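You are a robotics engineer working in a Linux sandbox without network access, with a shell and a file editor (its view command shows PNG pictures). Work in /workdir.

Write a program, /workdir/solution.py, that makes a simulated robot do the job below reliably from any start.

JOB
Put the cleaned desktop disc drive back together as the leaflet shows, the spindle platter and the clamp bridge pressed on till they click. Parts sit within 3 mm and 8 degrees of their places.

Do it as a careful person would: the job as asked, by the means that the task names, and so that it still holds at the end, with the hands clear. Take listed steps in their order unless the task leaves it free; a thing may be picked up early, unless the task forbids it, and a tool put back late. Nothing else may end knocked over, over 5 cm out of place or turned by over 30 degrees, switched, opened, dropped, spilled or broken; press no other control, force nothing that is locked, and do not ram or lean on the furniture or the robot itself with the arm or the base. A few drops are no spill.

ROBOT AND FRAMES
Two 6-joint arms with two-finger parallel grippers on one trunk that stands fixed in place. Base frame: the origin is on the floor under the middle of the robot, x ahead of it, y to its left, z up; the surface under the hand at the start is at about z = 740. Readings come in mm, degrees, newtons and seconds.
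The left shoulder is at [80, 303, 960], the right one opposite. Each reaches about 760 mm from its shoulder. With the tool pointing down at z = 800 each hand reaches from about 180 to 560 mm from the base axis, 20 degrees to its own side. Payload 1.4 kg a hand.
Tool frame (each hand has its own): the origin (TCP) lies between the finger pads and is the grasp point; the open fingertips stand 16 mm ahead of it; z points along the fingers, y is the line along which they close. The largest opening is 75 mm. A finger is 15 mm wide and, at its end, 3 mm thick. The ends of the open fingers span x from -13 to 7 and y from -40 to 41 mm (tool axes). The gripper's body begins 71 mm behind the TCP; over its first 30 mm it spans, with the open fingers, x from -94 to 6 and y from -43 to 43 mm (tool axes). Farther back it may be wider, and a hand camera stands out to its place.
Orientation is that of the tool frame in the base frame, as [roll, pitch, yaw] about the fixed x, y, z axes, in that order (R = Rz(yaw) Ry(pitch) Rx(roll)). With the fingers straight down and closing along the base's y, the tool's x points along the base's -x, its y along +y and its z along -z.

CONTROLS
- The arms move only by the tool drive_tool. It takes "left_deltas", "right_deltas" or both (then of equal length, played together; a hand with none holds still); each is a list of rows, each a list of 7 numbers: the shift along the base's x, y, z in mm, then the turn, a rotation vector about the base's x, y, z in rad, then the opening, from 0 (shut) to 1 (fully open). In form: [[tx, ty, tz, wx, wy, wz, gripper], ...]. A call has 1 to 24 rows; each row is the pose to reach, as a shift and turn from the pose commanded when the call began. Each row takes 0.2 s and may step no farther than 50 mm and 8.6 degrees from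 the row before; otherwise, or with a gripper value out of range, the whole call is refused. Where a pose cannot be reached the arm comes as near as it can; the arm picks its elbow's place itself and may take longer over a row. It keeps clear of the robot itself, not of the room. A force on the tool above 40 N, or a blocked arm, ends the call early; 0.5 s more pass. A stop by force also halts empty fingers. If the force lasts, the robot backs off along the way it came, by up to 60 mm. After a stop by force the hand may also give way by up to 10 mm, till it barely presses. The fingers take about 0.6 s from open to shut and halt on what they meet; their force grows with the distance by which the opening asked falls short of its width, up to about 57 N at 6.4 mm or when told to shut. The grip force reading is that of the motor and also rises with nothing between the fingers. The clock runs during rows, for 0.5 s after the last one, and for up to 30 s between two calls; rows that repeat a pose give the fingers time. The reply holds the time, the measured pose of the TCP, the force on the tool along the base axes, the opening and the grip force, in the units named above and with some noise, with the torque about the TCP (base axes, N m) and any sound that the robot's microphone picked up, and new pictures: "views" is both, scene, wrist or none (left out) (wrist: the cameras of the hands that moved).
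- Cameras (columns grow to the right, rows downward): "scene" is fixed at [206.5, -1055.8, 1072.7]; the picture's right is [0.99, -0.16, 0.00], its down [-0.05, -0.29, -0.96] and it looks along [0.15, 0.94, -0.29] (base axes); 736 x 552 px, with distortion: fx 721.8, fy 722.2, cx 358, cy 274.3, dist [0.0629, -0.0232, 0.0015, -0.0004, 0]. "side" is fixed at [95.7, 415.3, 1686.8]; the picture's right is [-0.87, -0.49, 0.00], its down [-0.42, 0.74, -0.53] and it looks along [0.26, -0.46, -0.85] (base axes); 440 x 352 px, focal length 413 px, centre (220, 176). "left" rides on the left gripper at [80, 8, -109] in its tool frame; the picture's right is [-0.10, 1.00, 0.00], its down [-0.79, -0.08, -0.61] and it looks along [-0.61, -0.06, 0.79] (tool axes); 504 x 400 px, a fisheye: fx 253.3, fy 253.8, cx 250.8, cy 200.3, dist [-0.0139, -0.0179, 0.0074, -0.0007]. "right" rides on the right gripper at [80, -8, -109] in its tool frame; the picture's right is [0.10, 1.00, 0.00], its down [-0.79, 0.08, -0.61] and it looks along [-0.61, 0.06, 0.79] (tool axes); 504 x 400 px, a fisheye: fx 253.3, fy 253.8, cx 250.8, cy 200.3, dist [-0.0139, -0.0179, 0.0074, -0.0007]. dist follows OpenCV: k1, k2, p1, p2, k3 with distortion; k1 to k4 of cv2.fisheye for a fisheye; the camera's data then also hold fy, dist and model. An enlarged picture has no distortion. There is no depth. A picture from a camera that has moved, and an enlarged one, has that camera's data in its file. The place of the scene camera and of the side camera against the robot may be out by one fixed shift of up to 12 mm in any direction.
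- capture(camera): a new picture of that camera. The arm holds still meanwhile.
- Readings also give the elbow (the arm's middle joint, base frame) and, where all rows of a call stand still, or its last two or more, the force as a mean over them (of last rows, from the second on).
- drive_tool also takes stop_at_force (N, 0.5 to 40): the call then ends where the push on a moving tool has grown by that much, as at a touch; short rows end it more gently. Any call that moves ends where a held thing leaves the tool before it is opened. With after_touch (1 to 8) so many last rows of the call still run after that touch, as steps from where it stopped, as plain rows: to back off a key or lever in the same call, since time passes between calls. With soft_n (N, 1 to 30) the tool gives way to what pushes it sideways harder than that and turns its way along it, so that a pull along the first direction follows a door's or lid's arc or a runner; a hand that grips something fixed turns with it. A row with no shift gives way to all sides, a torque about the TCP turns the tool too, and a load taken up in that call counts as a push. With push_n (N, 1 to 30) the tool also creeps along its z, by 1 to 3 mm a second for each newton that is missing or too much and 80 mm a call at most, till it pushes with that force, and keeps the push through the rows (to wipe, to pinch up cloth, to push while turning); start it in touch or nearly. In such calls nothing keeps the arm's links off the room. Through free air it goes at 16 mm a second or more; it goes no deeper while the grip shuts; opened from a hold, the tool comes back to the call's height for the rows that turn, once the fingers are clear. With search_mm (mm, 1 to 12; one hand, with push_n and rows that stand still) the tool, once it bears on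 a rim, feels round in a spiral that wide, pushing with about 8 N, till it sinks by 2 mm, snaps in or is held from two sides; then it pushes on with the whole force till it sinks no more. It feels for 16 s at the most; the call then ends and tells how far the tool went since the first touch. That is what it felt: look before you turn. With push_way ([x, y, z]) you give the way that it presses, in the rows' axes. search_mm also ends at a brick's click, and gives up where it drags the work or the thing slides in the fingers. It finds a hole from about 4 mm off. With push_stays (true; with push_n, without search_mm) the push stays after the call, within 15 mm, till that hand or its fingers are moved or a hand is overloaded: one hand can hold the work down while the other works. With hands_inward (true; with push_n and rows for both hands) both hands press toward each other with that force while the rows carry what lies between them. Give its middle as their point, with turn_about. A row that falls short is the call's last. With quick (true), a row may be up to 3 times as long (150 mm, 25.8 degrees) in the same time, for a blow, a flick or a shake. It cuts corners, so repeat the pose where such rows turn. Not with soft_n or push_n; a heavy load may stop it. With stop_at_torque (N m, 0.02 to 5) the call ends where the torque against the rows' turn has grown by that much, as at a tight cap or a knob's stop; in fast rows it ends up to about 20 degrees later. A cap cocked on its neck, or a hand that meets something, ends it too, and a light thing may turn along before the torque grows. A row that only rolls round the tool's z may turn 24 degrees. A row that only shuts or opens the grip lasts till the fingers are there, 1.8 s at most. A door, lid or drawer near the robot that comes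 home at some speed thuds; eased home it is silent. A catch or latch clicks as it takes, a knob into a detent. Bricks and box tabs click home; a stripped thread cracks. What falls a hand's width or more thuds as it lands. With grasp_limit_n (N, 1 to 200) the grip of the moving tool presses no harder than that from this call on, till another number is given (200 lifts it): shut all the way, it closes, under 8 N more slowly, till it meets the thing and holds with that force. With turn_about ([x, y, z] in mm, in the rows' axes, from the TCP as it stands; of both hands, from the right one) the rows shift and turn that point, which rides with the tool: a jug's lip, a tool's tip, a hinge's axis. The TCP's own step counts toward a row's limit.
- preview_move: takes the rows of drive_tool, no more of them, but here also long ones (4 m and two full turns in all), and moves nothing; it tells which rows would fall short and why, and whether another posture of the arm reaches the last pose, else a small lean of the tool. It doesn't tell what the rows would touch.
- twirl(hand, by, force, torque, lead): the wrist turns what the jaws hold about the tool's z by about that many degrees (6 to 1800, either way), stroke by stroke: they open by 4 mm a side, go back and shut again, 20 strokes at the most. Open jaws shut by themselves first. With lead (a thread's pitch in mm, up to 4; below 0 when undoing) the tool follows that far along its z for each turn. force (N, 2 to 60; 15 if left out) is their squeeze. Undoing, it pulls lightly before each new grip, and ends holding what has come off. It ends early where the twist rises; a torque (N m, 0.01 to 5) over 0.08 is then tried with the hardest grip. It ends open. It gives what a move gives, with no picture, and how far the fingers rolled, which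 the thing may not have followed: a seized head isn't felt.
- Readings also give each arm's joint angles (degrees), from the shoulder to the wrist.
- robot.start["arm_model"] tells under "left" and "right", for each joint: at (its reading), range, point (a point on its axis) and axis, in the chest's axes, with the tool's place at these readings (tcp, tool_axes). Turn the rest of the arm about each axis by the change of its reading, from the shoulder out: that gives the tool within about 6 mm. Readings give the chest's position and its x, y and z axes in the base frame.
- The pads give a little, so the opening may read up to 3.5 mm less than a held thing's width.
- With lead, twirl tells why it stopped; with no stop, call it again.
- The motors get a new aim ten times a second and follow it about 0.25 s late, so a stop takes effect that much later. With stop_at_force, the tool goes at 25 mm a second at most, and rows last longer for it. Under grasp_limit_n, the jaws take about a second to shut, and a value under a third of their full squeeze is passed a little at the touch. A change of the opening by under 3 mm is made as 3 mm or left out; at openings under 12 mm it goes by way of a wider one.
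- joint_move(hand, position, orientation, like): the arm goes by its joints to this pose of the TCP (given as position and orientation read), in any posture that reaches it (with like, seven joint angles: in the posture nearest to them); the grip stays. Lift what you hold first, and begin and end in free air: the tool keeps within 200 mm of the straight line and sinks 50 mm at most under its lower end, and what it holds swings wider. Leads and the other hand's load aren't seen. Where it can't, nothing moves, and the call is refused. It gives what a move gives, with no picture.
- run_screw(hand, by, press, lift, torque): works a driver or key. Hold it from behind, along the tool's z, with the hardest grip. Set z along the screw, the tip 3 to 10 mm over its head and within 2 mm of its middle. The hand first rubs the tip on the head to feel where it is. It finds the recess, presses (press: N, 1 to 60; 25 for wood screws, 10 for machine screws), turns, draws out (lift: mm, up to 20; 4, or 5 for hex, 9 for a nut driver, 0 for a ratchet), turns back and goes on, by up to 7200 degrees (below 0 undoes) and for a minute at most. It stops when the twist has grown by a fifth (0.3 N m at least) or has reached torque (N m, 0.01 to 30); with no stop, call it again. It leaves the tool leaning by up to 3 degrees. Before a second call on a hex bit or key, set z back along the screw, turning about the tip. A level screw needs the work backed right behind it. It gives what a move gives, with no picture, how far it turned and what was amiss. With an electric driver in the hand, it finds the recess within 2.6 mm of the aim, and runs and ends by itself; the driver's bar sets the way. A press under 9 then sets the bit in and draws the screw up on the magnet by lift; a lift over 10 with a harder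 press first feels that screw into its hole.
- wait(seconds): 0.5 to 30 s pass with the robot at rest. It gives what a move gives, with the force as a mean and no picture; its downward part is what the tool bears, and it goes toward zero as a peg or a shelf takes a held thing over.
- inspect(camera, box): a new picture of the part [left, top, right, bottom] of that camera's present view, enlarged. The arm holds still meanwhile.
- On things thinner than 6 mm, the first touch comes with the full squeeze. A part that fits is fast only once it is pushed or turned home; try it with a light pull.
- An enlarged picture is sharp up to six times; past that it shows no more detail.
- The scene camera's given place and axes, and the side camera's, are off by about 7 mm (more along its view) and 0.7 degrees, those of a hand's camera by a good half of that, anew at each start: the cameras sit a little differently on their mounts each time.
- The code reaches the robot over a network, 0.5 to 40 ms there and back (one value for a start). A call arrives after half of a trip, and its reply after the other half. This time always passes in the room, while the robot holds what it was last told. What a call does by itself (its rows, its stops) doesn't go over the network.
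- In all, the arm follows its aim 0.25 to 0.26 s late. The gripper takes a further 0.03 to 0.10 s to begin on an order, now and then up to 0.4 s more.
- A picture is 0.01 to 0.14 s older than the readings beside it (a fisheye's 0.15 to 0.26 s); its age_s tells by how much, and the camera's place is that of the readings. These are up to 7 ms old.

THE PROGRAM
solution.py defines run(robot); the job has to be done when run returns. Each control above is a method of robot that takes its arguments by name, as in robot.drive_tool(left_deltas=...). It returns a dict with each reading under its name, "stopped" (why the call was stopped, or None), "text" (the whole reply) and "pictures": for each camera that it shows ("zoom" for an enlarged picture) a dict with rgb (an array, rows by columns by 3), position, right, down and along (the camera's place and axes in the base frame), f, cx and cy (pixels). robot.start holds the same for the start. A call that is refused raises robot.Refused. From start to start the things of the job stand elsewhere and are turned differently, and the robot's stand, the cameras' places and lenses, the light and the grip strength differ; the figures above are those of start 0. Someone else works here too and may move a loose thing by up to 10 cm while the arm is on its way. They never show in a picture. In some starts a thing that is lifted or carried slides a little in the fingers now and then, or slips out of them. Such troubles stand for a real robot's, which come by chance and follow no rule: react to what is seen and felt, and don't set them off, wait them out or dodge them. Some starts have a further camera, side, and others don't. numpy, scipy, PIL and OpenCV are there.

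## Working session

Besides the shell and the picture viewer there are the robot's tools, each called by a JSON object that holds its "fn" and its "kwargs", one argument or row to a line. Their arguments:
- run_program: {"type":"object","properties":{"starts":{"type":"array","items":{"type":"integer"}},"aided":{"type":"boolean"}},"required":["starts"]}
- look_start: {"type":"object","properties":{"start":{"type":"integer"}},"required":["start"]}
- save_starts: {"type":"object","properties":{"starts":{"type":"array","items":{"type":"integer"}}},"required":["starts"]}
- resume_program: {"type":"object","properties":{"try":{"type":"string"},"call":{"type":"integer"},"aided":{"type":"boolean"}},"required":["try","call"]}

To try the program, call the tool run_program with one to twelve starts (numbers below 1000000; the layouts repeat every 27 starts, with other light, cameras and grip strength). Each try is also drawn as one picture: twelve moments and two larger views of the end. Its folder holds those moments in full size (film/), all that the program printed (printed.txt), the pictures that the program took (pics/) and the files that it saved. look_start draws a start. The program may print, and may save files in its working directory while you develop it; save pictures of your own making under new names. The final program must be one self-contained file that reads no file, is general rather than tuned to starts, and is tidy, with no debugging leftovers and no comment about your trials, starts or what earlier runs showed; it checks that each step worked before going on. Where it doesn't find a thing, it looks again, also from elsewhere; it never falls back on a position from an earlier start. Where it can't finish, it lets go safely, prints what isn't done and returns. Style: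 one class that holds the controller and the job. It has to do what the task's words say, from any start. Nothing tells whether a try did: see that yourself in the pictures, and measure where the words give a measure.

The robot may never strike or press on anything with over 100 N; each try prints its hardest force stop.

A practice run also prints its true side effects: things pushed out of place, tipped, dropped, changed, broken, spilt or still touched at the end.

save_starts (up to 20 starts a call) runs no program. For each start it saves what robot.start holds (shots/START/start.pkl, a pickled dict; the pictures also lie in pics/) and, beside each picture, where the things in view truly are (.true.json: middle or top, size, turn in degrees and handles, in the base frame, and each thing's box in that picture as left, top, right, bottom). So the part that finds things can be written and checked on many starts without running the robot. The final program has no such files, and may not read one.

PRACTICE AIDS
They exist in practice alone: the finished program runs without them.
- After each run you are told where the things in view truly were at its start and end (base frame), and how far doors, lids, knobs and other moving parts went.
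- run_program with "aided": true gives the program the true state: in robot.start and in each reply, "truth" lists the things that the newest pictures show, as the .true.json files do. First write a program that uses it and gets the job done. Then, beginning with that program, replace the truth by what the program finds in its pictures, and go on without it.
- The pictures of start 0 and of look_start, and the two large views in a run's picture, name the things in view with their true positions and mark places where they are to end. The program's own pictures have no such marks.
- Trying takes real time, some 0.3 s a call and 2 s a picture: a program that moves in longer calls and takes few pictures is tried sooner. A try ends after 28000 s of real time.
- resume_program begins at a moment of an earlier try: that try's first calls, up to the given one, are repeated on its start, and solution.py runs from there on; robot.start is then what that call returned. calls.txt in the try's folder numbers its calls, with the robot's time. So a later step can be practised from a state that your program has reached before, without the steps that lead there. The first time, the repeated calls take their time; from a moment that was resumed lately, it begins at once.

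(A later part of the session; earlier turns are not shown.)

```bash
cd /workdir; cat src/j_handle.py src/e_space.py
```

```text
    # ------------------------------------------------------------ taking and putting down

    def lose(self, thing, why):
        thing.lost = True
        raise Setback(f'the {thing.kind.name} {why}')

    def sight(self, arm, thing, upset=ON_TABLE):
        """Look at a thing under the hand, from higher up if need be."""
        if not self.look(arm, thing, upset):
            self.rise(arm, 45)
            if not self.look(arm, thing, upset):
                self.lose(thing, 'is not where it should be')

    def pick(self, arm, thing, grasp):
        """Take a thing up."""
        def target(height):
            return shifted(self.where(thing) @ grasp.tool, UP * height)

        clear, arm.opening = thing.kind.body.high[2] - grasp.level + 4, grasp.opening
        self.travel(arm, target(clear + 20))
        self.sight(arm, thing)
        self.go(arm, [target(clear + 1)], pace=10)
        if not self.look(arm, thing):
            self.rise(arm, 20)
            self.sight(arm, thing)
        self.settle(arm, target(clear), 1.5)
        self.go(arm, [target(0.5)], pace=5, hold=1)
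        self.settle(arm, target(0), 2)
        self.forget_play(arm)
        holder, taken_at = thing.holder, self.where(arm)
        self.attach(thing, arm)
        self.loosen(thing, grasp.upset)
        self.set_fingers(arm, 0, thing.kind.squeeze)
        arm.load, arm.hold = thing, grasp
        if -4.5 - 2 * thing.kind.soft < arm.width - grasp.width < 4.5:
            self.rise(arm, 20, pace=6)
            if self.check_grip(arm):
                return
            self.go(arm, [taken_at], pace=5, touching=True)
        self.let_go(arm, holder, SLID)
        self.rise(arm, clear + 20)
        self.sight(arm, thing, SLID)
        raise Setback(f'the {thing.kind.name} was not gripped well')

    def check_grip(self, arm):
        """Measure how the held thing lies in the fingers, where it may slide or swivel; tells whether it showed."""
        thing = arm.load
        thing.body, pads = squashed(thing, arm.width), inverse(thing.pose) @ PADS
        slide = adjoint(pads) @ spread((1.2, 0.5, 1.2), (2, 7, 2)) @ adjoint(pads).T + spread((0, 0, 3), 0)
        view = self.zoom_on(arm, apply(self.where(thing), thing.body.points), 16)
        fits = [self.fit_item(arm, view, thing, slide, share=0.5)]
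        if not fits[0] or fits[0].match < thing.kind.match + 0.05:
            fits += [self.fit_item(arm, view, thing, slide, pads @ turns_about(1, angle) @ inverse(pads))
                     for angle in np.radians([-24, -12, 12, 24])]
        found = best_of(fits)
        if found and self.surprise(arm, thing, found) > 3.5:
            if found.match < thing.kind.match:
                return False
            self.loosen(thing, 3 * slide)
        if found:
            self.absorb(arm, thing, found)
        return bool(found)

    def tool_for(self, thing, goal, grasp):
        """Where the tool must be for the thing that it holds to be at its goal."""
        if thing.kind.turns is None:
            twist = grasp.tool[:3, :3] @ thing.pose[:3, :3]
            goal = goal @ pose(yaw=np.degrees(np.arctan2(twist[1, 0] - twist[0, 1], twist[0, 0] + twist[1, 1])))
        return goal @ inverse(thing.pose)

    def can_hold(self, arm, tool):
        """Whether a loaded arm reaches a pose of its tool, and its gripper has room there."""
        gaps = self.gaps(apply(tool, gripper_points(round(arm.width))), TIGHT, [arm.load])
        return np.isfinite(posture_cost(arm, np.array([tool, shifted(tool, UP * HOVER)]))).all() and gaps.min() > -1.5

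    def let_go(self, arm, holder, upset):
        """Open the fingers a little and leave the held thing to a new holder."""
        thing, arm.load = arm.load, None
        self.attach(thing, holder)
        self.loosen(thing, upset)
        thing.body = thing.kind.body
        self.set_fingers(arm, arm.width + 9)

    def set_down(self, arm, thing, goal, grasp):
        """Stand the held thing on the table, aslant if the arm cannot level it."""
        def target(height):
            tool = self.tool_for(thing, goal, grasp)
            if not self.can_hold(arm, tool):
                tool = goal @ grasp.tool
                lowest = apply(tool, np.vstack([apply(thing.pose, thing.body.points), gripper_points(round(arm.width))]))
                height += TABLE_Z - lowest[:, 2].min()
            return shifted(tool, UP * height)

        self.travel(arm, target(18 + thing.body.radius / 5))
        self.check_grip(arm)
        self.go(arm, [target(18), target(5)], pace=5, hold=1)
        self.go(arm, [target(-2)], pace=2.5, hold=1, touching=True)
        self.bear(arm, arm.motors, 1 + 3 * (thing is self.chassis))
        self.let_go(arm, None, 0 * ON_TABLE)
        thing.pose = levelled(thing.pose, TABLE_Z)
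        self.doubt[thing.block[2:5], :] = self.doubt[:, thing.block[2:5]] = 0
        self.loosen(thing, ON_TABLE)
        self.rise(arm, thing.body.high[2] - grasp.level + 24)
        self.sight(arm, thing)

    # ------------------------------------------------------------ fitting a part

    def marks(self):
        """The chassis and the parts last fitted that tell how it is turned."""
        return [self.chassis] + [step.part for step in self.steps if step.part and step.kind.turns][-2:]

    def look_at_seat(self, arm, step, aside=0):
        """Measure the drive around a step's seat, by what shows best first; tells whether any of it showed."""
        around = apply(self.where(step.base) @ step.seat, [(x + aside, y, 5) for x in (-50, 50) for y in (-50, 50)])
        view, fits = self.zoom_on(arm, around), []
        for mark in self.marks():
            carry = adjoint(inverse(self.where(mark)) @ self.where(self.chassis))
            found = self.fit_item(arm, view, mark, carry @ ON_TABLE @ carry.T)
            if found and found.support > 35:
                fits.append((mark, found))
        fits.sort(key=lambda pair: (pair[1].support < 200 and self.surprise(arm, *pair) > 4,
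                                    (0.6 - pair[1].match) * min(pair[1].support, 300)))
        for rank, (mark, found) in enumerate(fits):
            if self.surprise(arm, mark, found) > 4:
                if found.match < SURE_MATCH or mark is self.chassis and (rank or found.support < 200):
                    continue
                self.loosen(*((mark, NUDGED) if rank else (self.chassis, ON_TABLE)))
            self.absorb(arm, mark, found)
        return bool(fits)

    def learn_seat(self, arm, step, tool):
        """Look at a seat with the empty hand, for a part so wide that it will hide most of the drive."""
        for mark in self.marks()[1:]:
            self.loosen(mark, NUDGED)
        for height in (60, 25):
            self.travel(arm, shifted(tool, UP * height))
            if not any([self.look_at_seat(arm, step, aside) for aside in (-45, 45)]):
                self.lose(self.chassis, 'is not where it should be')

    def click_home(self, arm):
        """Press the held thing down harder and harder until it clicks."""
        rest = arm.motors
        for force in range(8, 30, 3):
            if self.clicked or not self.bear(arm, rest, force):
                break

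    def glide(self, arm, tool):
        """Lower the tool past a pose in short steps that are each corrected sideways, until it is 3 mm below."""
        for height in (7, 5, 3, 1.3, -0.4, -2, -3.6, -3.6, -3.6):
            self.go(arm, [shifted(tool, UP * height)], pace=8, hold=1)
            print('  glide', self.where(arm)[:3, 3] - tool[:3, 3])
            if self.where(arm)[2, 3] < tool[2, 3] - 3:
                break

    def insert(self, arm, thing, step, turn, grasp):
        """Bring the held thing over its seat and let it down, feeling around if it does not go in."""
        def goal():
            return self.where(step.base) @ step.seat @ turn

        def target(height, aside=0):
            return shifted(self.tool_for(thing, goal(), grasp), UP * height + aside)

        def height():
            self.check_grip(arm)
            self.look_at_seat(arm, step)
            print('  offset', step_between(goal(), self.where(thing)) * [1, 1, 1, 57, 57, 57], self.reply[arm.hand + '_wrist_force'])
            return self.where(thing)[2, 3] - goal()[2, 3]

        kind, entry, self.clicked = step.kind, step.kind.entry, False
        self.travel(arm, target(entry + 16 + thing.body.radius / 5))
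        if not self.look_at_seat(arm, step):
            self.lose(self.chassis, 'is not where it should be')
        for aside in FEELERS @ pose(yaw=-np.degrees(arm.joints[0]))[:3, :3].T:
            if not (self.check_grip(arm) and self.can_hold(arm, target(0))):
                raise Setback(f'the {kind.name} has slid in the fingers')
            lead = aside + goal()[:3, :3] @ kind.lead
            self.go(arm, [target(entry + 12, lead), target(entry + 8, lead)], pace=6)
            height()
            self.glide(arm, target(entry, lead))
            if height() < entry - 2:
                self.go(arm, [target(entry / 3, lead / 2), target(-2)], pace=3, touching=True)
                self.bear(arm, arm.motors, 3.5)
                if kind.clicks:
                    self.click_home(arm)
                self.bear(arm, arm.motors, 1)
                if self.clicked if kind.clicks else height() < kind.proud:
                    return
            self.go(arm, [shifted(self.where(arm), UP * (target(entry + 12)[2, 3] - self.where(arm)[2, 3]))], pace=4)
        raise Setback(f'the {kind.name} does not go in')

    def fit_part(self, arm, thing, step, goal, grasp):
        """Fit the held thing, let go of it and check that it has clicked home or is seen in its place."""
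        turn = pose(yaw=yaw_of(inverse(self.where(step.base) @ step.seat) @ goal))
        self.insert(arm, thing, step, turn, grasp)
        self.let_go(arm, step.base, spread((1, 1, 2), 2))
        if step.kind.clicks:
            self.reset(thing, step.base, self.where(step.base) @ step.seat @ turn, NUDGED)
            step.part, thing.step = thing, step
        self.rise(arm, thing.body.high[2] - grasp.level + 22)
        self.look_at_seat(arm, step)
        if not step.part:
            self.sight(arm, thing, spread((2, 2, 4), 4))
            miss = step_between(step.seat @ turn, thing.pose)
            print('  seated', thing.kind.name, miss * [1, 1, 1, 57, 57, 57])
            if np.linalg.norm(miss[:3]) > 2.8 or np.degrees(np.linalg.norm(miss[3:6 if thing.kind.turns else 5])) > 6:
                raise Setback(f'the {thing.kind.name} does not sit in its place')
            step.part, thing.step = thing, step


# ---------------------------------------------------------------- room for the gripper

TIGHT, ROOMY, WIDE = 1.5, 5.0, 13.0
FINGER_GAP, HOVER = 4.5, 32.0
TILTS = (-10, 0, 10, 20, 28, 35, 41, 46, 50)
DOWNWARD = pose(axes=np.diag([-1.0, 1.0, -1.0]))


def reliefs_of(body):
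    """Height maps of a model with 1 mm cells, widened by each of the three margins."""
    corner = np.floor(body.low[:2]) - WIDE - 2
    x, y = np.mgrid[corner[0]:body.high[0] + WIDE + 3, corner[1]:body.high[1] + WIDE + 3]
    rays = unit(np.c_[x.ravel(), y.ravel(), np.full(x.size, -1e5)])
    drops = np.concatenate([cast_on_model(body, np.array([0, 0, 1e5]), part)[0] * -part[:, 2]
                            for part in np.array_split(rays, len(rays) // 2000 + 1)])
    heights = np.maximum(1e5 - drops, -1e3).reshape(x.shape).astype(np.float32)
    return Record(corner=corner, maps={margin: cv2.dilate(heights, round_mask(margin)) for margin in (TIGHT, ROOMY, WIDE)})


def round_mask(radius):
    steps = np.arange(-int(radius), int(radius) + 1)
    return (np.hypot(steps, steps[:, None]) <= radius).astype(np.uint8)


def cell_values(grid, cells):
    cells = np.rint(cells).astype(int)
    return grid[np.clip(cells[..., 0], 0, grid.shape[0] - 1), np.clip(cells[..., 1], 0, grid.shape[1] - 1)]


def gaps_over(reliefs, place, points, margin):
    """How far points are above a part that stands at this place."""
    local = apply(inverse(place), points)
    return local[..., 2] - cell_values(reliefs.maps[margin], local[..., :2] - reliefs.corner)


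@functools.lru_cache(maxsize=None)
def gripper_points(opening):
    """Points on the underside of the gripper and its camera, in the tool's frame."""
    points = []
    for z in np.r_[15.5:-12:-3, -16:-51:-6]:
        back = np.interp(-z, [-16, 30, 50], [-6, -52, -94])
        thick = np.interp(-z, [-16, 10, 30, 50], [2.9, 7.4, 15.4, 21])
        for x in np.linspace(back, 6, 4 if z > 15 else 3):
            points += [(x, side * (opening / 2 + t), z) for side in (-1, 1) for t in (0, thick)]
    points += [(x, y, -53) for x in np.linspace(-96, 8, 8) for y in np.linspace(-60, 60, 9)]
    points += [(80 + 0.79 * v - 0.61 * w, u, -109 + 0.61 * v + 0.79 * w)
               for u in np.linspace(-32, 32, 5) for v in (-22, 0, 22) for w in (-24, 0)]
    return np.array(points)


def leaning(x, z, tilt):
    """A tool pose with the fingers down, and turned towards +x by tilt degrees."""
    return pose((x, 0, z), rotation([0, -np.radians(tilt), 0])) @ DOWNWARD


def tool_for_grip(grip, yaw, tilt):
    """The tool's pose on a part, leaning by tilt degrees about the closing line."""
    sine, cosine = np.sin(np.radians(tilt)), np.cos(np.radians(tilt))
    corner = 6.5 * np.sign(tilt) * (1 - max(0, 1 - abs(tilt) / 45) / cosine)
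    ahead = corner * cosine - 16 * sine
    below = 16 * cosine + 6.5 * abs(sine) - 0.8 * abs(sine * cosine)
    return pose(grip.point, yaw=yaw) @ leaning(ahead, below, tilt)


def grasps_of(kind):
    """All grasps of a kind of part, and the families of those that hold it in the same way."""
    grasps, families = [], {}
    for number, grip in enumerate(kind.grips):
        opening = min(75.0, grip.width + 2 * FINGER_GAP)
        points = np.vstack([gripper_points(opening), gripper_points(grip.width + 4)[:60]])
        for tilt, turn in itertools.product(TILTS, range(0, 360, 180 if kind.turns else 12)):
            tool = tool_for_grip(grip, grip.across + 90 + turn, tilt)
            if gaps_over(kind.reliefs, np.eye(4), apply(tool, gripper_points(opening)), TIGHT).min() > 0:
                families.setdefault((number, tilt, turn if kind.turns else 0), []).append(len(grasps))
                closing = np.r_[tool[:3, 1], 0, 0, 0]
                grasps.append(Record(tool=tool, points=apply(tool, points), tilt=tilt, width=grip.width,
                                     upset=spread(0.5, (1, 1, 2)) + 2 * np.outer(closing, closing),
                                     level=grip.point[2], opening=opening, cost=grip.cost + ((tilt - 5) / 35) ** 2))
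    return grasps, [np.array(family) for family in families.values()]


def holds(kind, costs):
    """The least of the grasps' costs in each family."""
    return np.minimum.reduceat(costs, [family[0] for family in kind.families], axis=-1)


def squashed(thing, width):
    """The model of a held thing, flattened between the fingers if it is soft."""
    body, across = thing.kind.body, thing.pose[1, :3]
    if not thing.kind.soft:
        return body
    stretch = np.eye(3) - np.clip(1.03 - 1.07 * width / np.ptp(body.points[:, 0]), 0, 0.3) * np.outer(across, across)
    return Record(**{**vars(body), 'stretch': stretch, 'shrink': np.linalg.inv(stretch), 'vagueness': 0.3})


def levelled(place, height):
    """The pose stood upright at a height."""
    return pose((*place[:2, 3], height), yaw=yaw_of(place))


def thinned(tools, shift=33, turn=6.5):
    """Few enough of a path's poses to drive it at a good pace."""
    kept = [tools[0]]
    for tool, ahead in zip(tools[1:], tools[2:]):
        step = step_between(kept[-1], ahead)
        if np.linalg.norm(step[:3]) > shift or np.degrees(np.linalg.norm(step[3:])) > turn:
            kept.append(tool)
    return kept + [tools[-1]]


def paced(tools, shift, turn):
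    """The poses after the first, filled in so that no step is longer than shift mm or turn degrees."""
    path = []
    for first, second in zip(tools, tools[1:]):
        run, spin = second[:3, 3] - first[:3, 3], rotation_vector(second[:3, :3] @ first[:3, :3].T)
        count = int(max(np.linalg.norm(run) / shift, np.degrees(np.linalg.norm(spin)) / turn)) + 1
        path += [pose(first[:3, 3] + run * share, rotation(spin * share) @ first[:3, :3])
                 for share in np.arange(1, count + 1) / count]
    return path
```

```bash
cd /workdir; cat src/b_parts.py; cat dev/x9.py dev/debug.py dev/build.py dev/res.py dev/l.sh
```

```text
# ---------------------------------------------------------------- the drive's parts
# Lengths are in mm. Each model stands on its origin; the chassis has its gears towards -y.

TABLE_Z = 740.0
TABLE_BLUE, PINK = (85, 120, 150), (165, 100, 112)
BLACK, DARK, HOLE = (42, 42, 43), (56, 56, 57), (40, 52, 64)
GREY, STEEL, WHITE, BEIGE = (105, 110, 114), (150, 153, 156), (200, 204, 195), (172, 172, 152)
RED, ORANGE, YELLOW, GOLD = (175, 50, 48), (195, 105, 35), (195, 165, 40), (175, 140, 60)
GREEN, BLUE, LENS = (45, 105, 62), (35, 75, 150), (70, 150, 205)

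POSTS = [(x, y) for y in (62, -22) for x in (-38, 38)]
GEARS = {'yellow gear': (24, 14, YELLOW), 'red gear': (-2, 10, RED), 'white gear': (-32, 18, WHITE)}
GEAR_ROW, SPINDLE_ROW = -58.1, -8


def dim(colour, share):
    return tuple(share * np.array(colour))


def pin(centre, foot, shoulder, tip, radius, colour):
    return [cone(centre, (foot, shoulder), radius, colour),
            cone(centre, (shoulder, tip), radius, colour, top=0.3 * radius)]


def chassis_model():
    solids = [block((-73, 73), (-85, 85), (0.6, 3), STEEL),
              block((-58.2, 58.2), (-85, -82.2), (3, 25.6), BLACK),
              block((-73, 73), (82, 85), (3, 30.7), BLACK),
              block((-73, 73), (82, 85), (30.7, 33.6), BLACK, top_y=(84.8, 85))]
    for side in (-1, 1):
        solids.append(block((side * 58.2, side * 73), (-85, 82), (3, 26.4), BLACK))
        for span, top in (((-76.1, -62.1), 33.7), ((-28.1, 12), 36.6), ((60, 76), 33.7)):
            solids += [block((side * 65.1, side * 73), span, (26.4, top - 3.5), BLACK),
                       block((side * 65.1, side * 73), span, (top - 3.5, top), BLACK,
                             top_x=(side * 66.8, side * 73))]
        solids += pin((side * 69.5, SPINDLE_ROW), 36.6, 40.6, 43.8, 1.7, STEEL)
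        solids.append(block((side * 12, side * 24), (-8, 46), (3, 3.3), DARK))
        solids += pin((side * 20, 40), 3.3, 7.6, 11.4, 1.7, BLACK)
    for post in POSTS:
        solids += [cone(post, (3, 3.6), 5.45, BLACK)] + pin(post, 3.6, 16.4, 21.3, 2.5, BLACK)
    for x, radius, colour in GEARS.values():
        centre = (x, GEAR_ROW)
        solids += [disc(centre, 3.02, 0.91 * radius, colour), cone(centre, (3, 3.6), 4.9, BLACK)]
        solids += pin(centre, 3.6, 17.7, 21.8, 2.0, GREY)
    return model(*solids)


def board_model():
    solids = [block((-26.8, 26.8), (-29.8, 29.8), (0, 1.6), GREEN), block((-13, 13), (-8, 6), (1.6, 8), WHITE),
              block((-9, 9), (14.1, 24.9), (1.6, 3), BLACK), block((-8, 8), (-26, -12), (1.6, 3), BLACK)]
    for x in (-20, 20):
        solids += [disc((x, 20), 1.8, 4.5, WHITE), disc((x, 20), 1.83, 2.3, HOLE)]
    return model(*solids)


def damper_model():
    return model(cone((0, 0), (0.2, 3.1), 6.5, BLUE), cone((0, 0), (3.1, 5.9), 5.5, BLUE, edges=False),
                 cone((0, 0), (5.9, 8.7), 6.5, BLUE), disc((0, 0), 9, 2.93, dim(BLUE, 0.3)))


def gear_model(radius, colour):
    teeth = np.add(dim(colour, 0.5), dim(TABLE_BLUE, 0.4))
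    return model(cone((0, 0), (0, 5), radius + 1.55, teeth), disc((0, 0), 5, radius + 0.1, colour),
                 cone((0, 0), (5, 14.7), 6.5, colour), disc((0, 0), 15, 2.35, dim(colour, 0.25)), grain=3.3)


def deck_model():
    solids = [block((-47.8, 47.8), (-50.8, 50.8), (0.6, 1.2), STEEL),
              cone((0, -27), (1.2, 8.75), 13, dim(STEEL, 0.75)), *pin((0, -27), 8.75, 14.3, 16.2, 1.5, STEEL),
              block((-14, 14), (-4, 40), (1.2, 1.4), DARK),
              block((-22, 22), (-7.9, -5), (1.2, 6.55), BLACK), block((-22, 22), (41.1, 44), (1.2, 6.55), BLACK)]
    solids += [disc((x, y - 19), 1.2, 3.26, HOLE) for x, y in POSTS]
    solids += [block((x - 1.4, x + 1.4), (-5, 41.1), (3, 5.6), STEEL, edges=False) for x in (-17, 17)]
    return model(*solids)


def platter_model():
    return model(cone((0, 0), (0, 7), 14, dim(BLACK, 0.8), edges=False), disc((0, 0), 0.1, 14, dim(BLACK, 0.8)),
                 disc((0, 0), 7.2, 13.64, dim(GREY, 0.8)), disc((0, 0), 7.25, 10.45, BLACK),
                 cone((0, 0), (8.4, 11), 7.33, GOLD, top=5))


def pickup_model():
    return model(block((-22, 22), (-11, 11), (3.6, 8.6), GREY),
                 block((-13.5, 13.5), (-10.9, 10.9), (0, 3.6), GREY, top_x=(-15, 15), edges=False),
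                 block((-7.05, 7.05), (-7.05, 7.05), (8.6, 9.55), BLACK), disc((0, 0), 9.7, 2.83, LENS),
                 block((11.1, 21.7), (-9.1, 9.1), (8.6, 9.1), ORANGE))


def loader_model():
    plate, (left, right), (front, rear) = (7.4, 13), (-25.8, 25.8), (-29.35, 68.05)
    rings = [disc((0, -3.5), 13 + 0.03 * layer, radius, dim(BEIGE, shade))
             for layer, (radius, shade) in enumerate([(61.4, 0.7), (60.5, 0.93), (41.1, 0.75), (40.5, 0.93)])]
    return model(block((-63.85, 63.85), (-84.35, -81.05), (0.8, 18.9), BEIGE),
                 block((left, right), (-81.05, front), plate, BEIGE), block((left, right), (rear, 85), plate, BEIGE),
                 block((-64, left), (-81.05, 85), plate, BEIGE), block((right, 64), (-81.05, 85), plate, BEIGE),
                 *rings, window=((left, front), (right, rear)))


def bridge_model():
    solids = [block((-73, 73), (-20, 20), (1.2, 1.5), STEEL), disc((0, 0), 1.5, 13.95, dim(PINK, 0.8))]
    for side in (-1, 1):
        solids += [block((-61.9, 61.9), (side * 18.55, side * 20), (1.5, 7.25), STEEL),
                   disc((side * 69.45, 0), 1.5, 2.4, HOLE)]
    return model(*solids)


def clamp_model():
    return model(cone((0, 0), (0, 3.6), 11, GREY, top=13, edges=False), cone((0, 0), (3.6, 11.1), 16.5, ORANGE),
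                 cone((0, 0), (11.1, 12.1), 16.5, ORANGE, top=15.7), disc((0, 0), 12.1, 6, dim(STEEL, 0.85)))


def gripper_model(opening):
    """The fingers and their carriage in the tool's frame."""
    solids = [block((-94, 6.5), (-43, 43), (-101, -56), DARK, edges=False)]
    sections = [(16, -5.7, 2.9), (-10, -24.4, 7.4), (-30, -38.8, 15.4), (-56, -94, 22)]
    for side, ((z1, x1, t1), (z0, x0, t0)) in itertools.product((-1, 1), zip(sections, sections[1:])):
        inner = side * opening / 2
        solids.append(block((x0, 6.5), (inner, inner + side * t0), (z0, z1), DARK,
                            top_x=(x1, 6.5), top_y=(inner, inner + side * t1), edges=z0 > -50))
    return model(*solids)


def grip(point, across, width, cost=0.0):
    """Where the fingertips reach down to, the yaw of their closing line and the width they meet."""
    return Record(point=np.array(point, float), across=across, width=width, cost=cost)


def kind(name, body, grips, seats, entry=0, turns=(0,), squeeze=200, rest=0, slant=0.3, base='chassis',
         clicks=False, match=0.7, lead=(0, 0, 0), proud=2.5):
    """A kind of part.

    seats: its places on the base part; entry: the height over a seat at which it is still free;
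    turns: the yaws at which it looks the same, None if round; rest: the height of its pad, if any;
    slant: how far from level it may lie; squeeze: the force in N that it is gripped with, at most;
    match: the least share of its edges that a picture must show; lead: its offset on the way in;
    proud: how high over its seat it may stay until it is let go.
    """
    return Record(name=name, body=body, grips=grips, seats=[pose(seat) for seat in seats], entry=entry,
                  turns=turns, squeeze=squeeze, soft=squeeze < 20, rest=rest, slant=slant, base=base,
                  clicks=clicks, match=match, lead=np.array(lead, float), proud=proud,
                  lie=spread((0, 0, 5 if rest else 0.3), (slant, slant, 0)))


def drive_parts():
    """The chassis and then the kinds of part in the leaflet's order."""
    walls = [grip((x, y, 11), 0, 14.8, cost=abs(y) / 60) for x in (-65.6, 65.6) for y in (-42, 0, 36)]
    walls += [grip((0, y, 11), 90, 3, cost=1.0) for y in (-83.6, 83.5)]
    motor = [grip((0, -27, 2.4), across, 26, cost=0.3 * bool(across)) for across in (0, 25, -25, 50, -50)]
    frame = [grip((x, 18, 2.4), 90, 52, cost=0.5 + abs(x) / 50) for x in (0, -14, 14)]
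    strips = [grip((x, y, 8.6), 0, 38.2, cost=0.4) for x in (-44.9, 44.9) for y in (-15, 36)]
    gears = [kind(name, gear_model(radius, colour), [grip((0, 0, 6.8), 0, 13)], [(x, GEAR_ROW, 3.6)],
                  entry=18.2, turns=None, squeeze=25, match=0.5, proud=7) for name, (x, radius, colour) in GEARS.items()]
    return [
        kind('chassis', chassis_model(), walls, []),
        kind('board', board_model(), [grip((0, -1, 2.8), 0, 26), grip((0, -1, 3.6), 90, 14, cost=0.3)],
             [(0, 20, 3.3)], entry=8.1, rest=9, slant=1.5),
        kind('damper', damper_model(), [grip((0, 0, 2.5), 0, 13)], [(x, y, 3.6) for x, y in POSTS],
             entry=17.7, turns=None, squeeze=12, match=0.55, proud=7),
        *gears,
        kind('deck', deck_model(), motor + frame + [grip((0, -6.5, 2.4), 0, 44, cost=0.8)],
             [(0, 19, 12.6)], entry=8.7, rest=4, slant=5),
        kind('platter', platter_model(), [grip((0, 0, 2.2), 0, 28)], [(0, -27, 9.5)],
             entry=6.7, turns=None, base='deck', clicks=True, match=0.65),
        kind('pickup', pickup_model(), [grip((0, 0, 2.5), 90, 22), grip((0, 0, 4.4), 0, 44, cost=0.5)],
             [(0, 18.2, 2.1)], entry=4, base='deck'),
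        kind('loader', loader_model(), [grip((0, -56.85, 8.6), 90, 55), grip((0, 76.5, 8.6), 90, 17, cost=0.6), *strips],
             [(0, -4.3, 19.3)], entry=10.5, rest=7, slant=1.5, lead=(0, -1.5, 0)),
        kind('bridge', bridge_model(), [grip((x, 0, 1.5), 90, 40, cost=abs(x) / 25) for x in (0, -25, 25)],
             [(0, SPINDLE_ROW, 36.6)], entry=7.2, turns=(0, 180), rest=9, slant=1.5, clicks=True),
        kind('clamp', clamp_model(), [grip((0, 0, 5.5), 0, 33)], [(0, 0, -2.1)],
             entry=6, turns=None, base='bridge', proud=3.5),
    ]
def show(m): return '%s %s%d w%d'%(m.thing.kind.name,m.arm.hand[0].upper(),m.take.tilt,m.take.width)+(' SEAT' if m.step else ' >(%d,%d,%d)'%(*m.goal[:2,3],yaw_of(m.goal)))+' [%.1f]'%m.cost
class Abort(BaseException): pass
def print(*a):
    if str(a[0]).startswith(('Setback','Not fit','The drive')):
        say('f%03d'%Debug.count,str(a[0])[:110])
        Job.setbacks+=1
        if Job.setbacks>Job.most or 'does not go in' in a[0]: raise Abort()
    else: log(*a)
import io
class _P(pickle.Pickler):
    def persistent_id(s,o): return 'Thing' if o is Thing else o.name if type(o) is Record and hasattr(o,'reliefs') else None
class _U(pickle.Unpickler):
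    def persistent_load(s,p): return Thing if p=='Thing' else s.kinds[p]
class Job(Debug):
    moves=0; feels=0; setbacks=0; most=6
    def dump_state(self):
        with open('state%d.pkl'%Job.calls,'wb') as f: _P(f).dump({k:v for k,v in self.__dict__.items() if k not in('robot','reply','shots','kinds')})
    def load_state(self,path):
        u=_U(open(path,'rb')); u.kinds=self.kinds; self.__dict__.update(u.load())
        for t in self.things: t.body=t.kind.body
    def next_move(self,step):
        if STATES: self.dump_state()
        return super().next_move(step)
    def carry_out(self,m):
        Job.moves+=1; log('==',show(m),'t=%.0f real %.0f call %d'%(self.reply['t'],time.time()-Debug.t0,Job.calls)); super().carry_out(m)
    def survey(self):
        super().survey(); self.draw_map(); log('lost',[t.kind.name for t in self.things if t.lost],'off',self.versus_truth())
    def pick(self,arm,th,g):
        super().pick(arm,th,g); log('  picked w %.1f F %.1f'%(arm.width,self.reply[arm.hand+'_grasp_force']),fmt(step_between(inverse(g.tool),th.pose)))
    def check_grip(self,arm):
        th=arm.load; b=th.pose; r=super().check_grip(arm); e=step_between(b,th.pose)
        if np.degrees(np.linalg.norm(e[3:5]))>4 or np.linalg.norm(e[:3])>3: log('  SLID',th.kind.name,fmt(e))
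        return r
    def let_go(self,arm,holder,upset):
        if 'left the tool' in self.reply['text']: log('  SLIP',arm.load.kind.name,'at',self.where(arm.load)[:3,3])
        super().let_go(arm,holder,upset)
    def bear(self,arm,rest,force):
        r=super().bear(arm,rest,force); log('  bear',force,self.reply[arm.hand+'_wrist_force'],self.where(arm)[:3,3]-tool_at(arm,rest)[:3,3]); return r
    def glide(self,arm,tool):
        Job.feels+=1; super().glide(arm,tool)
    def set_fingers(self,arm,opening,force=200):
        super().set_fingers(arm,opening,force)
        if opening==0: log('  shut w %.1f F %.1f'%(arm.width,self.reply[arm.hand+'_grasp_force']))
class Counting:
    def __init__(s,r): s.r=r
    def __getattr__(s,n):
        a=getattr(s.r,n)
        if n in('drive_tool','inspect','capture','wait'):
            def f(**k): Job.calls+=1; return a(**k)
            return f
        return a
STATES=True
def run(robot):
    j=Job(Counting(robot))
    try: j.build()
    except Abort: pass
    finally: j.dump(); say('moves',Job.moves,'plunges',Job.feels,'real %.0f cpu %.0f'%(time.time()-Debug.t0,time.process_time()))
import time, pickle
np.set_printoptions(precision=1,suppress=True,linewidth=190)
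NAMES={'drive chassis':'chassis','controller board':'board','rubber damper':'damper','motor deck':'deck','laser pickup':'pickup','large gear':'white gear','small gear':'red gear','medium gear':'yellow gear','disc loader':'loader','clamp disc':'clamp','spindle platter':'platter','clamp bridge':'bridge'}
def truth_pose(t):
    zc=t['centre'][2]-t['size'][2]/2 if t['tilt'] else t['foot_top_z'][0]
    return pose([t['centre'][0],t['centre'][1],zc],yaw=t['yaw'])
def fmt(e): return '%s %s'%(e[:3],np.degrees(e[3:]))
_LOG=[]
def log(*a):
    if not _LOG: _LOG.append(open('log.txt','w'))
    _print(*a,file=_LOG[0],flush=True)
_print=print
def say(*a): log(*a); _print(*a)

_fit=fit; _last=[None]
def fit(*a,**k):
    _last[0]=_fit(*a,**k); return _last[0]
class Debug(DriveAssembly):
    count=0; verbose=True; log=[]; t0=time.time(); save=True; calls=0
    def fit_item(self,arm,view,item,*a,**k):
        expected,slope=self.sighting(arm,item)
        r=super().fit_item(arm,view,item,*a,**k); f=_last[0]; name='fingers' if item is arm else item.kind.name
        self.show(arm,view,name,f,'none' if not f else 'm=%.2f n=%d s=%.1f %s%s'%(f.match,f.support,self.surprise(arm,item,f),fmt(step_between(expected,f.place)),'' if r else ' REJECT'))
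        if f and Debug.keep: Debug.log.append(dict(n=Debug.count,hand=arm.hand,name=name,joints=arm.joints,place=f.place,information=f.information,match=f.match,expected=expected,f=view.f,centre=view.centre,held=getattr(item,'holder',None) is arm,scene=[(t.kind.name,inverse(self.camera(arm))@self.where(t)) for t in self.things if t is not item and not t.lost],tool=inverse(self.camera(arm))@self.where(arm),width=arm.width,jpg=cv2.imencode('.jpg',view.image[...,::-1].astype(np.uint8),[1,95])[1]))
        return r
    keep=False
    def show(self,arm,view,name,f,text):
        Debug.count+=1
        if Debug.save:
            im=(255*(view.image[...,::-1]/255)**.75).astype(np.uint8).copy()
            if f:
                for p,m,w in zip(project(view,apply(f.place,f.edges.points)),f.miss,f.weight):
                    cv2.circle(im,tuple(np.rint(p*16).astype(int)),14,(0,255,0) if abs(m)<1 and w>0.05*f.weight.max() else (0,0,255),-1,cv2.LINE_AA,4)
            cv2.imwrite('f%03d_%s.jpg'%(Debug.count,name.replace(' ','')),im,[1,85])
        if self.verbose: log('   f%03d %s %s'%(Debug.count,arm.hand[0],name),text)
    def note(self,arm,view,thing,f):
        self.show(arm,view,thing.kind.name,f,'spot none' if not f else 'spot %s m=%.2f n=%d at %s'%('NEW' if thing.lost else 's=%.1f'%self.surprise(arm,thing,f),f.match,f.support,(self.camera(arm)@f.place)[:3,3]))
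    entries=[]
    def enter(self,arm,thing,f):
        Debug.entries.append((arm.hand,arm.joints,self.things.index(thing),dict(place=f.place,information=f.information,pull=f.pull,bias=f.bias,match=f.match))); super().enter(arm,thing,f)
    def absorb(self,arm,item,f):
        if item is arm: Debug.entries.append((arm.hand,arm.joints,-1,dict(place=f.place,information=f.information,pull=f.pull,bias=f.bias,match=f.match)))
        super().absorb(arm,item,f)
    def versus_truth(self):
        out=[]
        for t in self.robot.start.get('truth',[]):
            if t['name'] in NAMES:
                c=[x for x in self.named(NAMES[t['name']]) if not x.lost]; T=truth_pose(t)
                x=min(c,key=lambda x:np.linalg.norm(self.where(x)[:2,3]-T[:2,3]),default=None)
                if x is None: out.append(NAMES[t['name']]+' LOST'); continue
                d=self.where(x)[:3,3]-T[:3,3]; dy=(yaw_of(self.where(x))-t['yaw']+90*len(x.kind.turns or 'ab'))%180-90*len(x.kind.turns or 'ab') if 0 else ((yaw_of(self.where(x))-t['yaw']+180/len(x.kind.turns))%(360/len(x.kind.turns))-180/len(x.kind.turns) if x.kind.turns else 0)
                log('  truth',x.kind.name,d,'%.1f'%dy,'tilt %.1f/%s'%(tilt_of(self.where(x)),t['tilt']))
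                if np.abs(d).max()>20 or abs(d[2])>4 or abs(dy)>4: out.append('%s %s %.0f'%(x.kind.name,d,dy))
        return out[:3]
    def send(self,arm,readings,*a,**k):
        r=super().send(arm,readings,*a,**k)
        extra=[l for l in self.reply['text'].split('\n') if not l.startswith(('left_','right_','chest','t:','left joints allow','right joints allow','stops so far','stopped in'))]
        if extra or not r: log('   !',self.reply['stopped'],extra)
        return r
    def from_truth(self,truth=None):
        for t in truth or self.robot.start['truth']:
            if t['name'] in NAMES:
                x=next(x for x in self.named(NAMES[t['name']]) if x.lost); x.lost=False
                self.reset(x,None,truth_pose(t),spread((.5,.5,.3),(.3,.3,.5)) if not t['tilt'] else spread(3,6))
    def draw_map(self,name='map.png'):
        I=np.zeros((*self.bare.shape,3),np.uint8); I[self.bare]=(150,120,85); I[...,2]=np.maximum(I[...,2],np.minimum(255,(self.tall>0)*(100+self.tall/2)))
        for t in self.present(): I[self.footprint(t,TIGHT)]=t.kind.body.colours[0 if t.kind.name not in ('chassis',) and 'gear' not in t.kind.name else 1][::-1]
        cv2.imwrite(name,I[::-1,::-1])
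    def state(self):
        return pickle.dumps({k:v for k,v in self.__dict__.items() if k not in('robot','reply')})
    def named(self,name): return [t for t in self.things if t.kind.name==name]
    def dump(self):
        if Debug.keep: pickle.dump(Debug.log,open('fits.pkl','wb'))
import sys,glob
src=''.join(open(f).read() for f in sorted(glob.glob('/workdir/src/[a-z]_*.py')))
for extra in sys.argv[1:]: src+='\n\n'+open('/workdir/dev/'+extra+'.py').read()
open('/workdir/solution.py','w').write(src); compile(src,'solution.py','exec'); print(len(src.splitlines()),'lines')
def resumed(cls,robot,path):
    r=Counting(robot); r.start=pickle.load(open('/workdir/shots/0/start.pkl','rb'))
    j=cls(r); j.load_state(path); j.reply=dict(r.start); j.reply.update(robot.start); Job.calls=0
    for a in j.arms: a.__dict__.setdefault('berth',0)
    for t in j.things: t.__dict__.setdefault('match',1)
    j.map_bench=lambda: None
    return j
#!/bin/bash
# l.sh RUN_startS : events only
grep -n -E "^==|picked|   !|Setback|seated|offset|SLI" /workdir/runs/$1/log.txt | cut -c1-${2:-150}
```

```bash
cd /workdir; cp -r src src_old_8; grep -n -E "^==|picked|shut|   !|Setback|seated|offset|SLI|bear" runs/037_start74/log.txt | cut -c1-150 | tail -45; cat dev/p2.py
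```

```text
178:  bear 1 [1.7, 1.5, 1.8] [0.2 0.  0.3]
182:  offset [   0.1    0.1   -0.4   -0.6   -0.2 -167.2] [1.7, 1.5, 1.8]
186:  seated damper [   0.4   -0.    -0.    -0.4    0.3 -167.2]
187:== damper R-10 w13 SEAT [0.7] t=218 real 456 call 217
190:  shut w 10.1 F 9.8
192:  picked w 10.1 F 9.2 [-0.5  0.2 -0.8] [-0.1  0.  -0.1]
199:  offset [   2.2    0.8   24.4    0.1   -0.1 -107.5] [-0.5, 1.0, 0.0]
212:  offset [  -0.1    0.2   14.4    0.2   -0.2 -107.5] [-0.1, 0.8, 0.7]
213:  bear 3.5 [-0.7, -0.2, 4.8] [ 0.4  0.2 -0.3]
214:  bear 1 [1.6, 3.1, 1.3] [0.2 0.1 0.7]
218:  offset [  -0.1    0.4    1.2    0.3   -0.1 -107.6] [1.6, 3.1, 1.3]
222:  seated damper [  -0.1    0.2    0.8    0.     0.1 -107.6]
223:== damper R20 w13 SEAT [1.2] t=256 real 524 call 254
226:  shut w 9.5 F 14.1
228:  picked w 9.5 F 14.6 [ 0.  -0.4 -0.4] [-0.3 -0.6  0.2]
235:  offset [   0.2    0.3   25.5   -0.3   -0.  -107.4] [0.3, -0.1, 0.5]
247:  offset [  -0.6   -0.1   14.7   -0.2   -0.  -107.2] [0.2, 0.0, 0.1]
248:  bear 3.5 [1.2, 0.4, 4.1] [ 0.5 -1.  -0.2]
249:  bear 1 [1.0, 0.2, 1.7] [ 0.7 -0.6  0.4]
253:  offset [   0.5    0.4    0.2   -0.4    0.4 -107.4] [1.0, 0.2, 1.7]
257:  seated damper [   0.4    0.3    0.2   -0.3    0.2 -107.4]
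258:== damper L41 w13 >(470,88,0) [3.2] t=294 real 592 call 288
261:  shut w 10.1 F 9.3
263:  picked w 10.1 F 10.1 [-0.1  0.2  0.4] [ 0.1  0.1 -0.1]
265:  bear 1 [0.2, 1.0, 1.8] [0.4 1.  0.2]
267:== damper L0 w13 SEAT [0.1] t=325 real 628 call 308
270:  shut w 9.2 F 13.2
272:  picked w 9.2 F 13.8 [-2.7  1.  -1.4] [ 0.  -0.  -0.1]
279:  offset [  1.3  -1.1  25.2  -0.5  -0.8 167.2] [0.2, -0.3, -0.1]
292:  offset [  1.3  -1.   17.1  -0.5   0.2 166.9] [-1.7, 0.9, 2.8]
297:  offset [ -1.9   1.6  24.4   0.4  -0.3 167. ] [-0.3, 0.6, -0.3]
310:  offset [  1.2  -0.9  16.6  -0.5   0.  166.9] [0.2, -0.2, 3.9]
315:  offset [ -1.7  -2.5  23.2   0.7   0.2 167.2] [-0.7, 0.9, 0.7]
328:  offset [  1.2  -0.9  16.4  -0.2  -0.6 166.7] [-1.2, 1.3, 2.1]
333:  offset [ -2.7  -1.8  23.9   0.4   0.3 167. ] [-1.2, -0.2, 0.4]
346:  offset [ -1.8  -0.1  20.   -0.2  -0.1 167. ] [0.1, 1.0, 5.7]
351:  offset [  1.7  -0.5  21.1  -0.2   0.2 167.1] [0.5, 0.2, 0.4]
364:  offset [  1.    1.6  19.8   0.1  -0.2 167. ] [-1.2, 1.6, 6.0]
369:  offset [  0.5   0.3  21.9  -0.1   0.4 167. ] [0.7, 1.0, -0.1]
382:  offset [ -0.    1.5  19.5  -0.3   0.1 167. ] [-0.6, 0.6, 6.2]
387:  offset [ -1.4  -1.9  19.8   0.3   0.  167.2] [0.1, -0.7, 1.4]
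400:  offset [ -1.4  -2.4  19.5  -0.1  -0.2 167. ] [0.8, -0.1, 7.5]
405:  offset [  0.5  -2.2  20.8   0.5   0.  167. ] [0.0, -1.3, 1.0]
418:  offset [  1.4  -0.8  15.8   0.1  -0.3 167. ] [0.3, 0.3, 2.1]
419:f225 Setback: the damper does not go in.
exec(open('/workdir/dev/lay.py').read())
ims=[]; V='-v' in sys.argv
def show(m): return '%s%s%d'%(m.thing.kind.name[:3],m.arm.hand[0].upper(),m.take.tilt)+('' if m.step else '>(%d,%d%s)'%(*m.goal[:2,3],',%d'%yaw_of(m.goal) if m.thing.kind.turns else ''))+('[%.0f]'%m.cost if m.cost>5 else '')
def do(j,m):
    t=m.thing
    if m.step: t.holder=m.step.base; t.pose=inverse(j.where(t.holder))@m.goal; t.step=m.step; m.step.part=t
    else: t.pose=m.goal
for s in [int(a) for a in sys.argv[1:] if a!='-v'] or range(27):
    j=layout(s); t0=time.time(); out=[]
    for k in range(8):
        m=j.site_move()
        if not m: break
        out.append(show(m)); do(j,m)
    t1=time.time(); I=picture(j); cv2.putText(I,str(s),(3,14),0,.5,(255,255,255),1); ims.append(I); out.append('|%.0f|'%j.outlook(j.where(j.chassis)[None])[0])
    for st in j.steps:
        for k in range(6):
            m=j.step_move(st)
            if not m: out.append('FAIL-'+st.kind.name); break
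            out.append(show(m)); do(j,m)
            if st.part: break
        if not st.part:
            t=next(t for t in j.things if t.kind is st.kind and not t.step); t.holder=st.base; t.pose=st.seat; t.step=st; st.part=t; t.lost=False
    print(s,'%.0f+%.0fs'%(t1-t0,time.time()-t1),' '.join(out),flush=True)
sheet(ims,'/workdir/view/p%s.png'%sys.argv[1])
```

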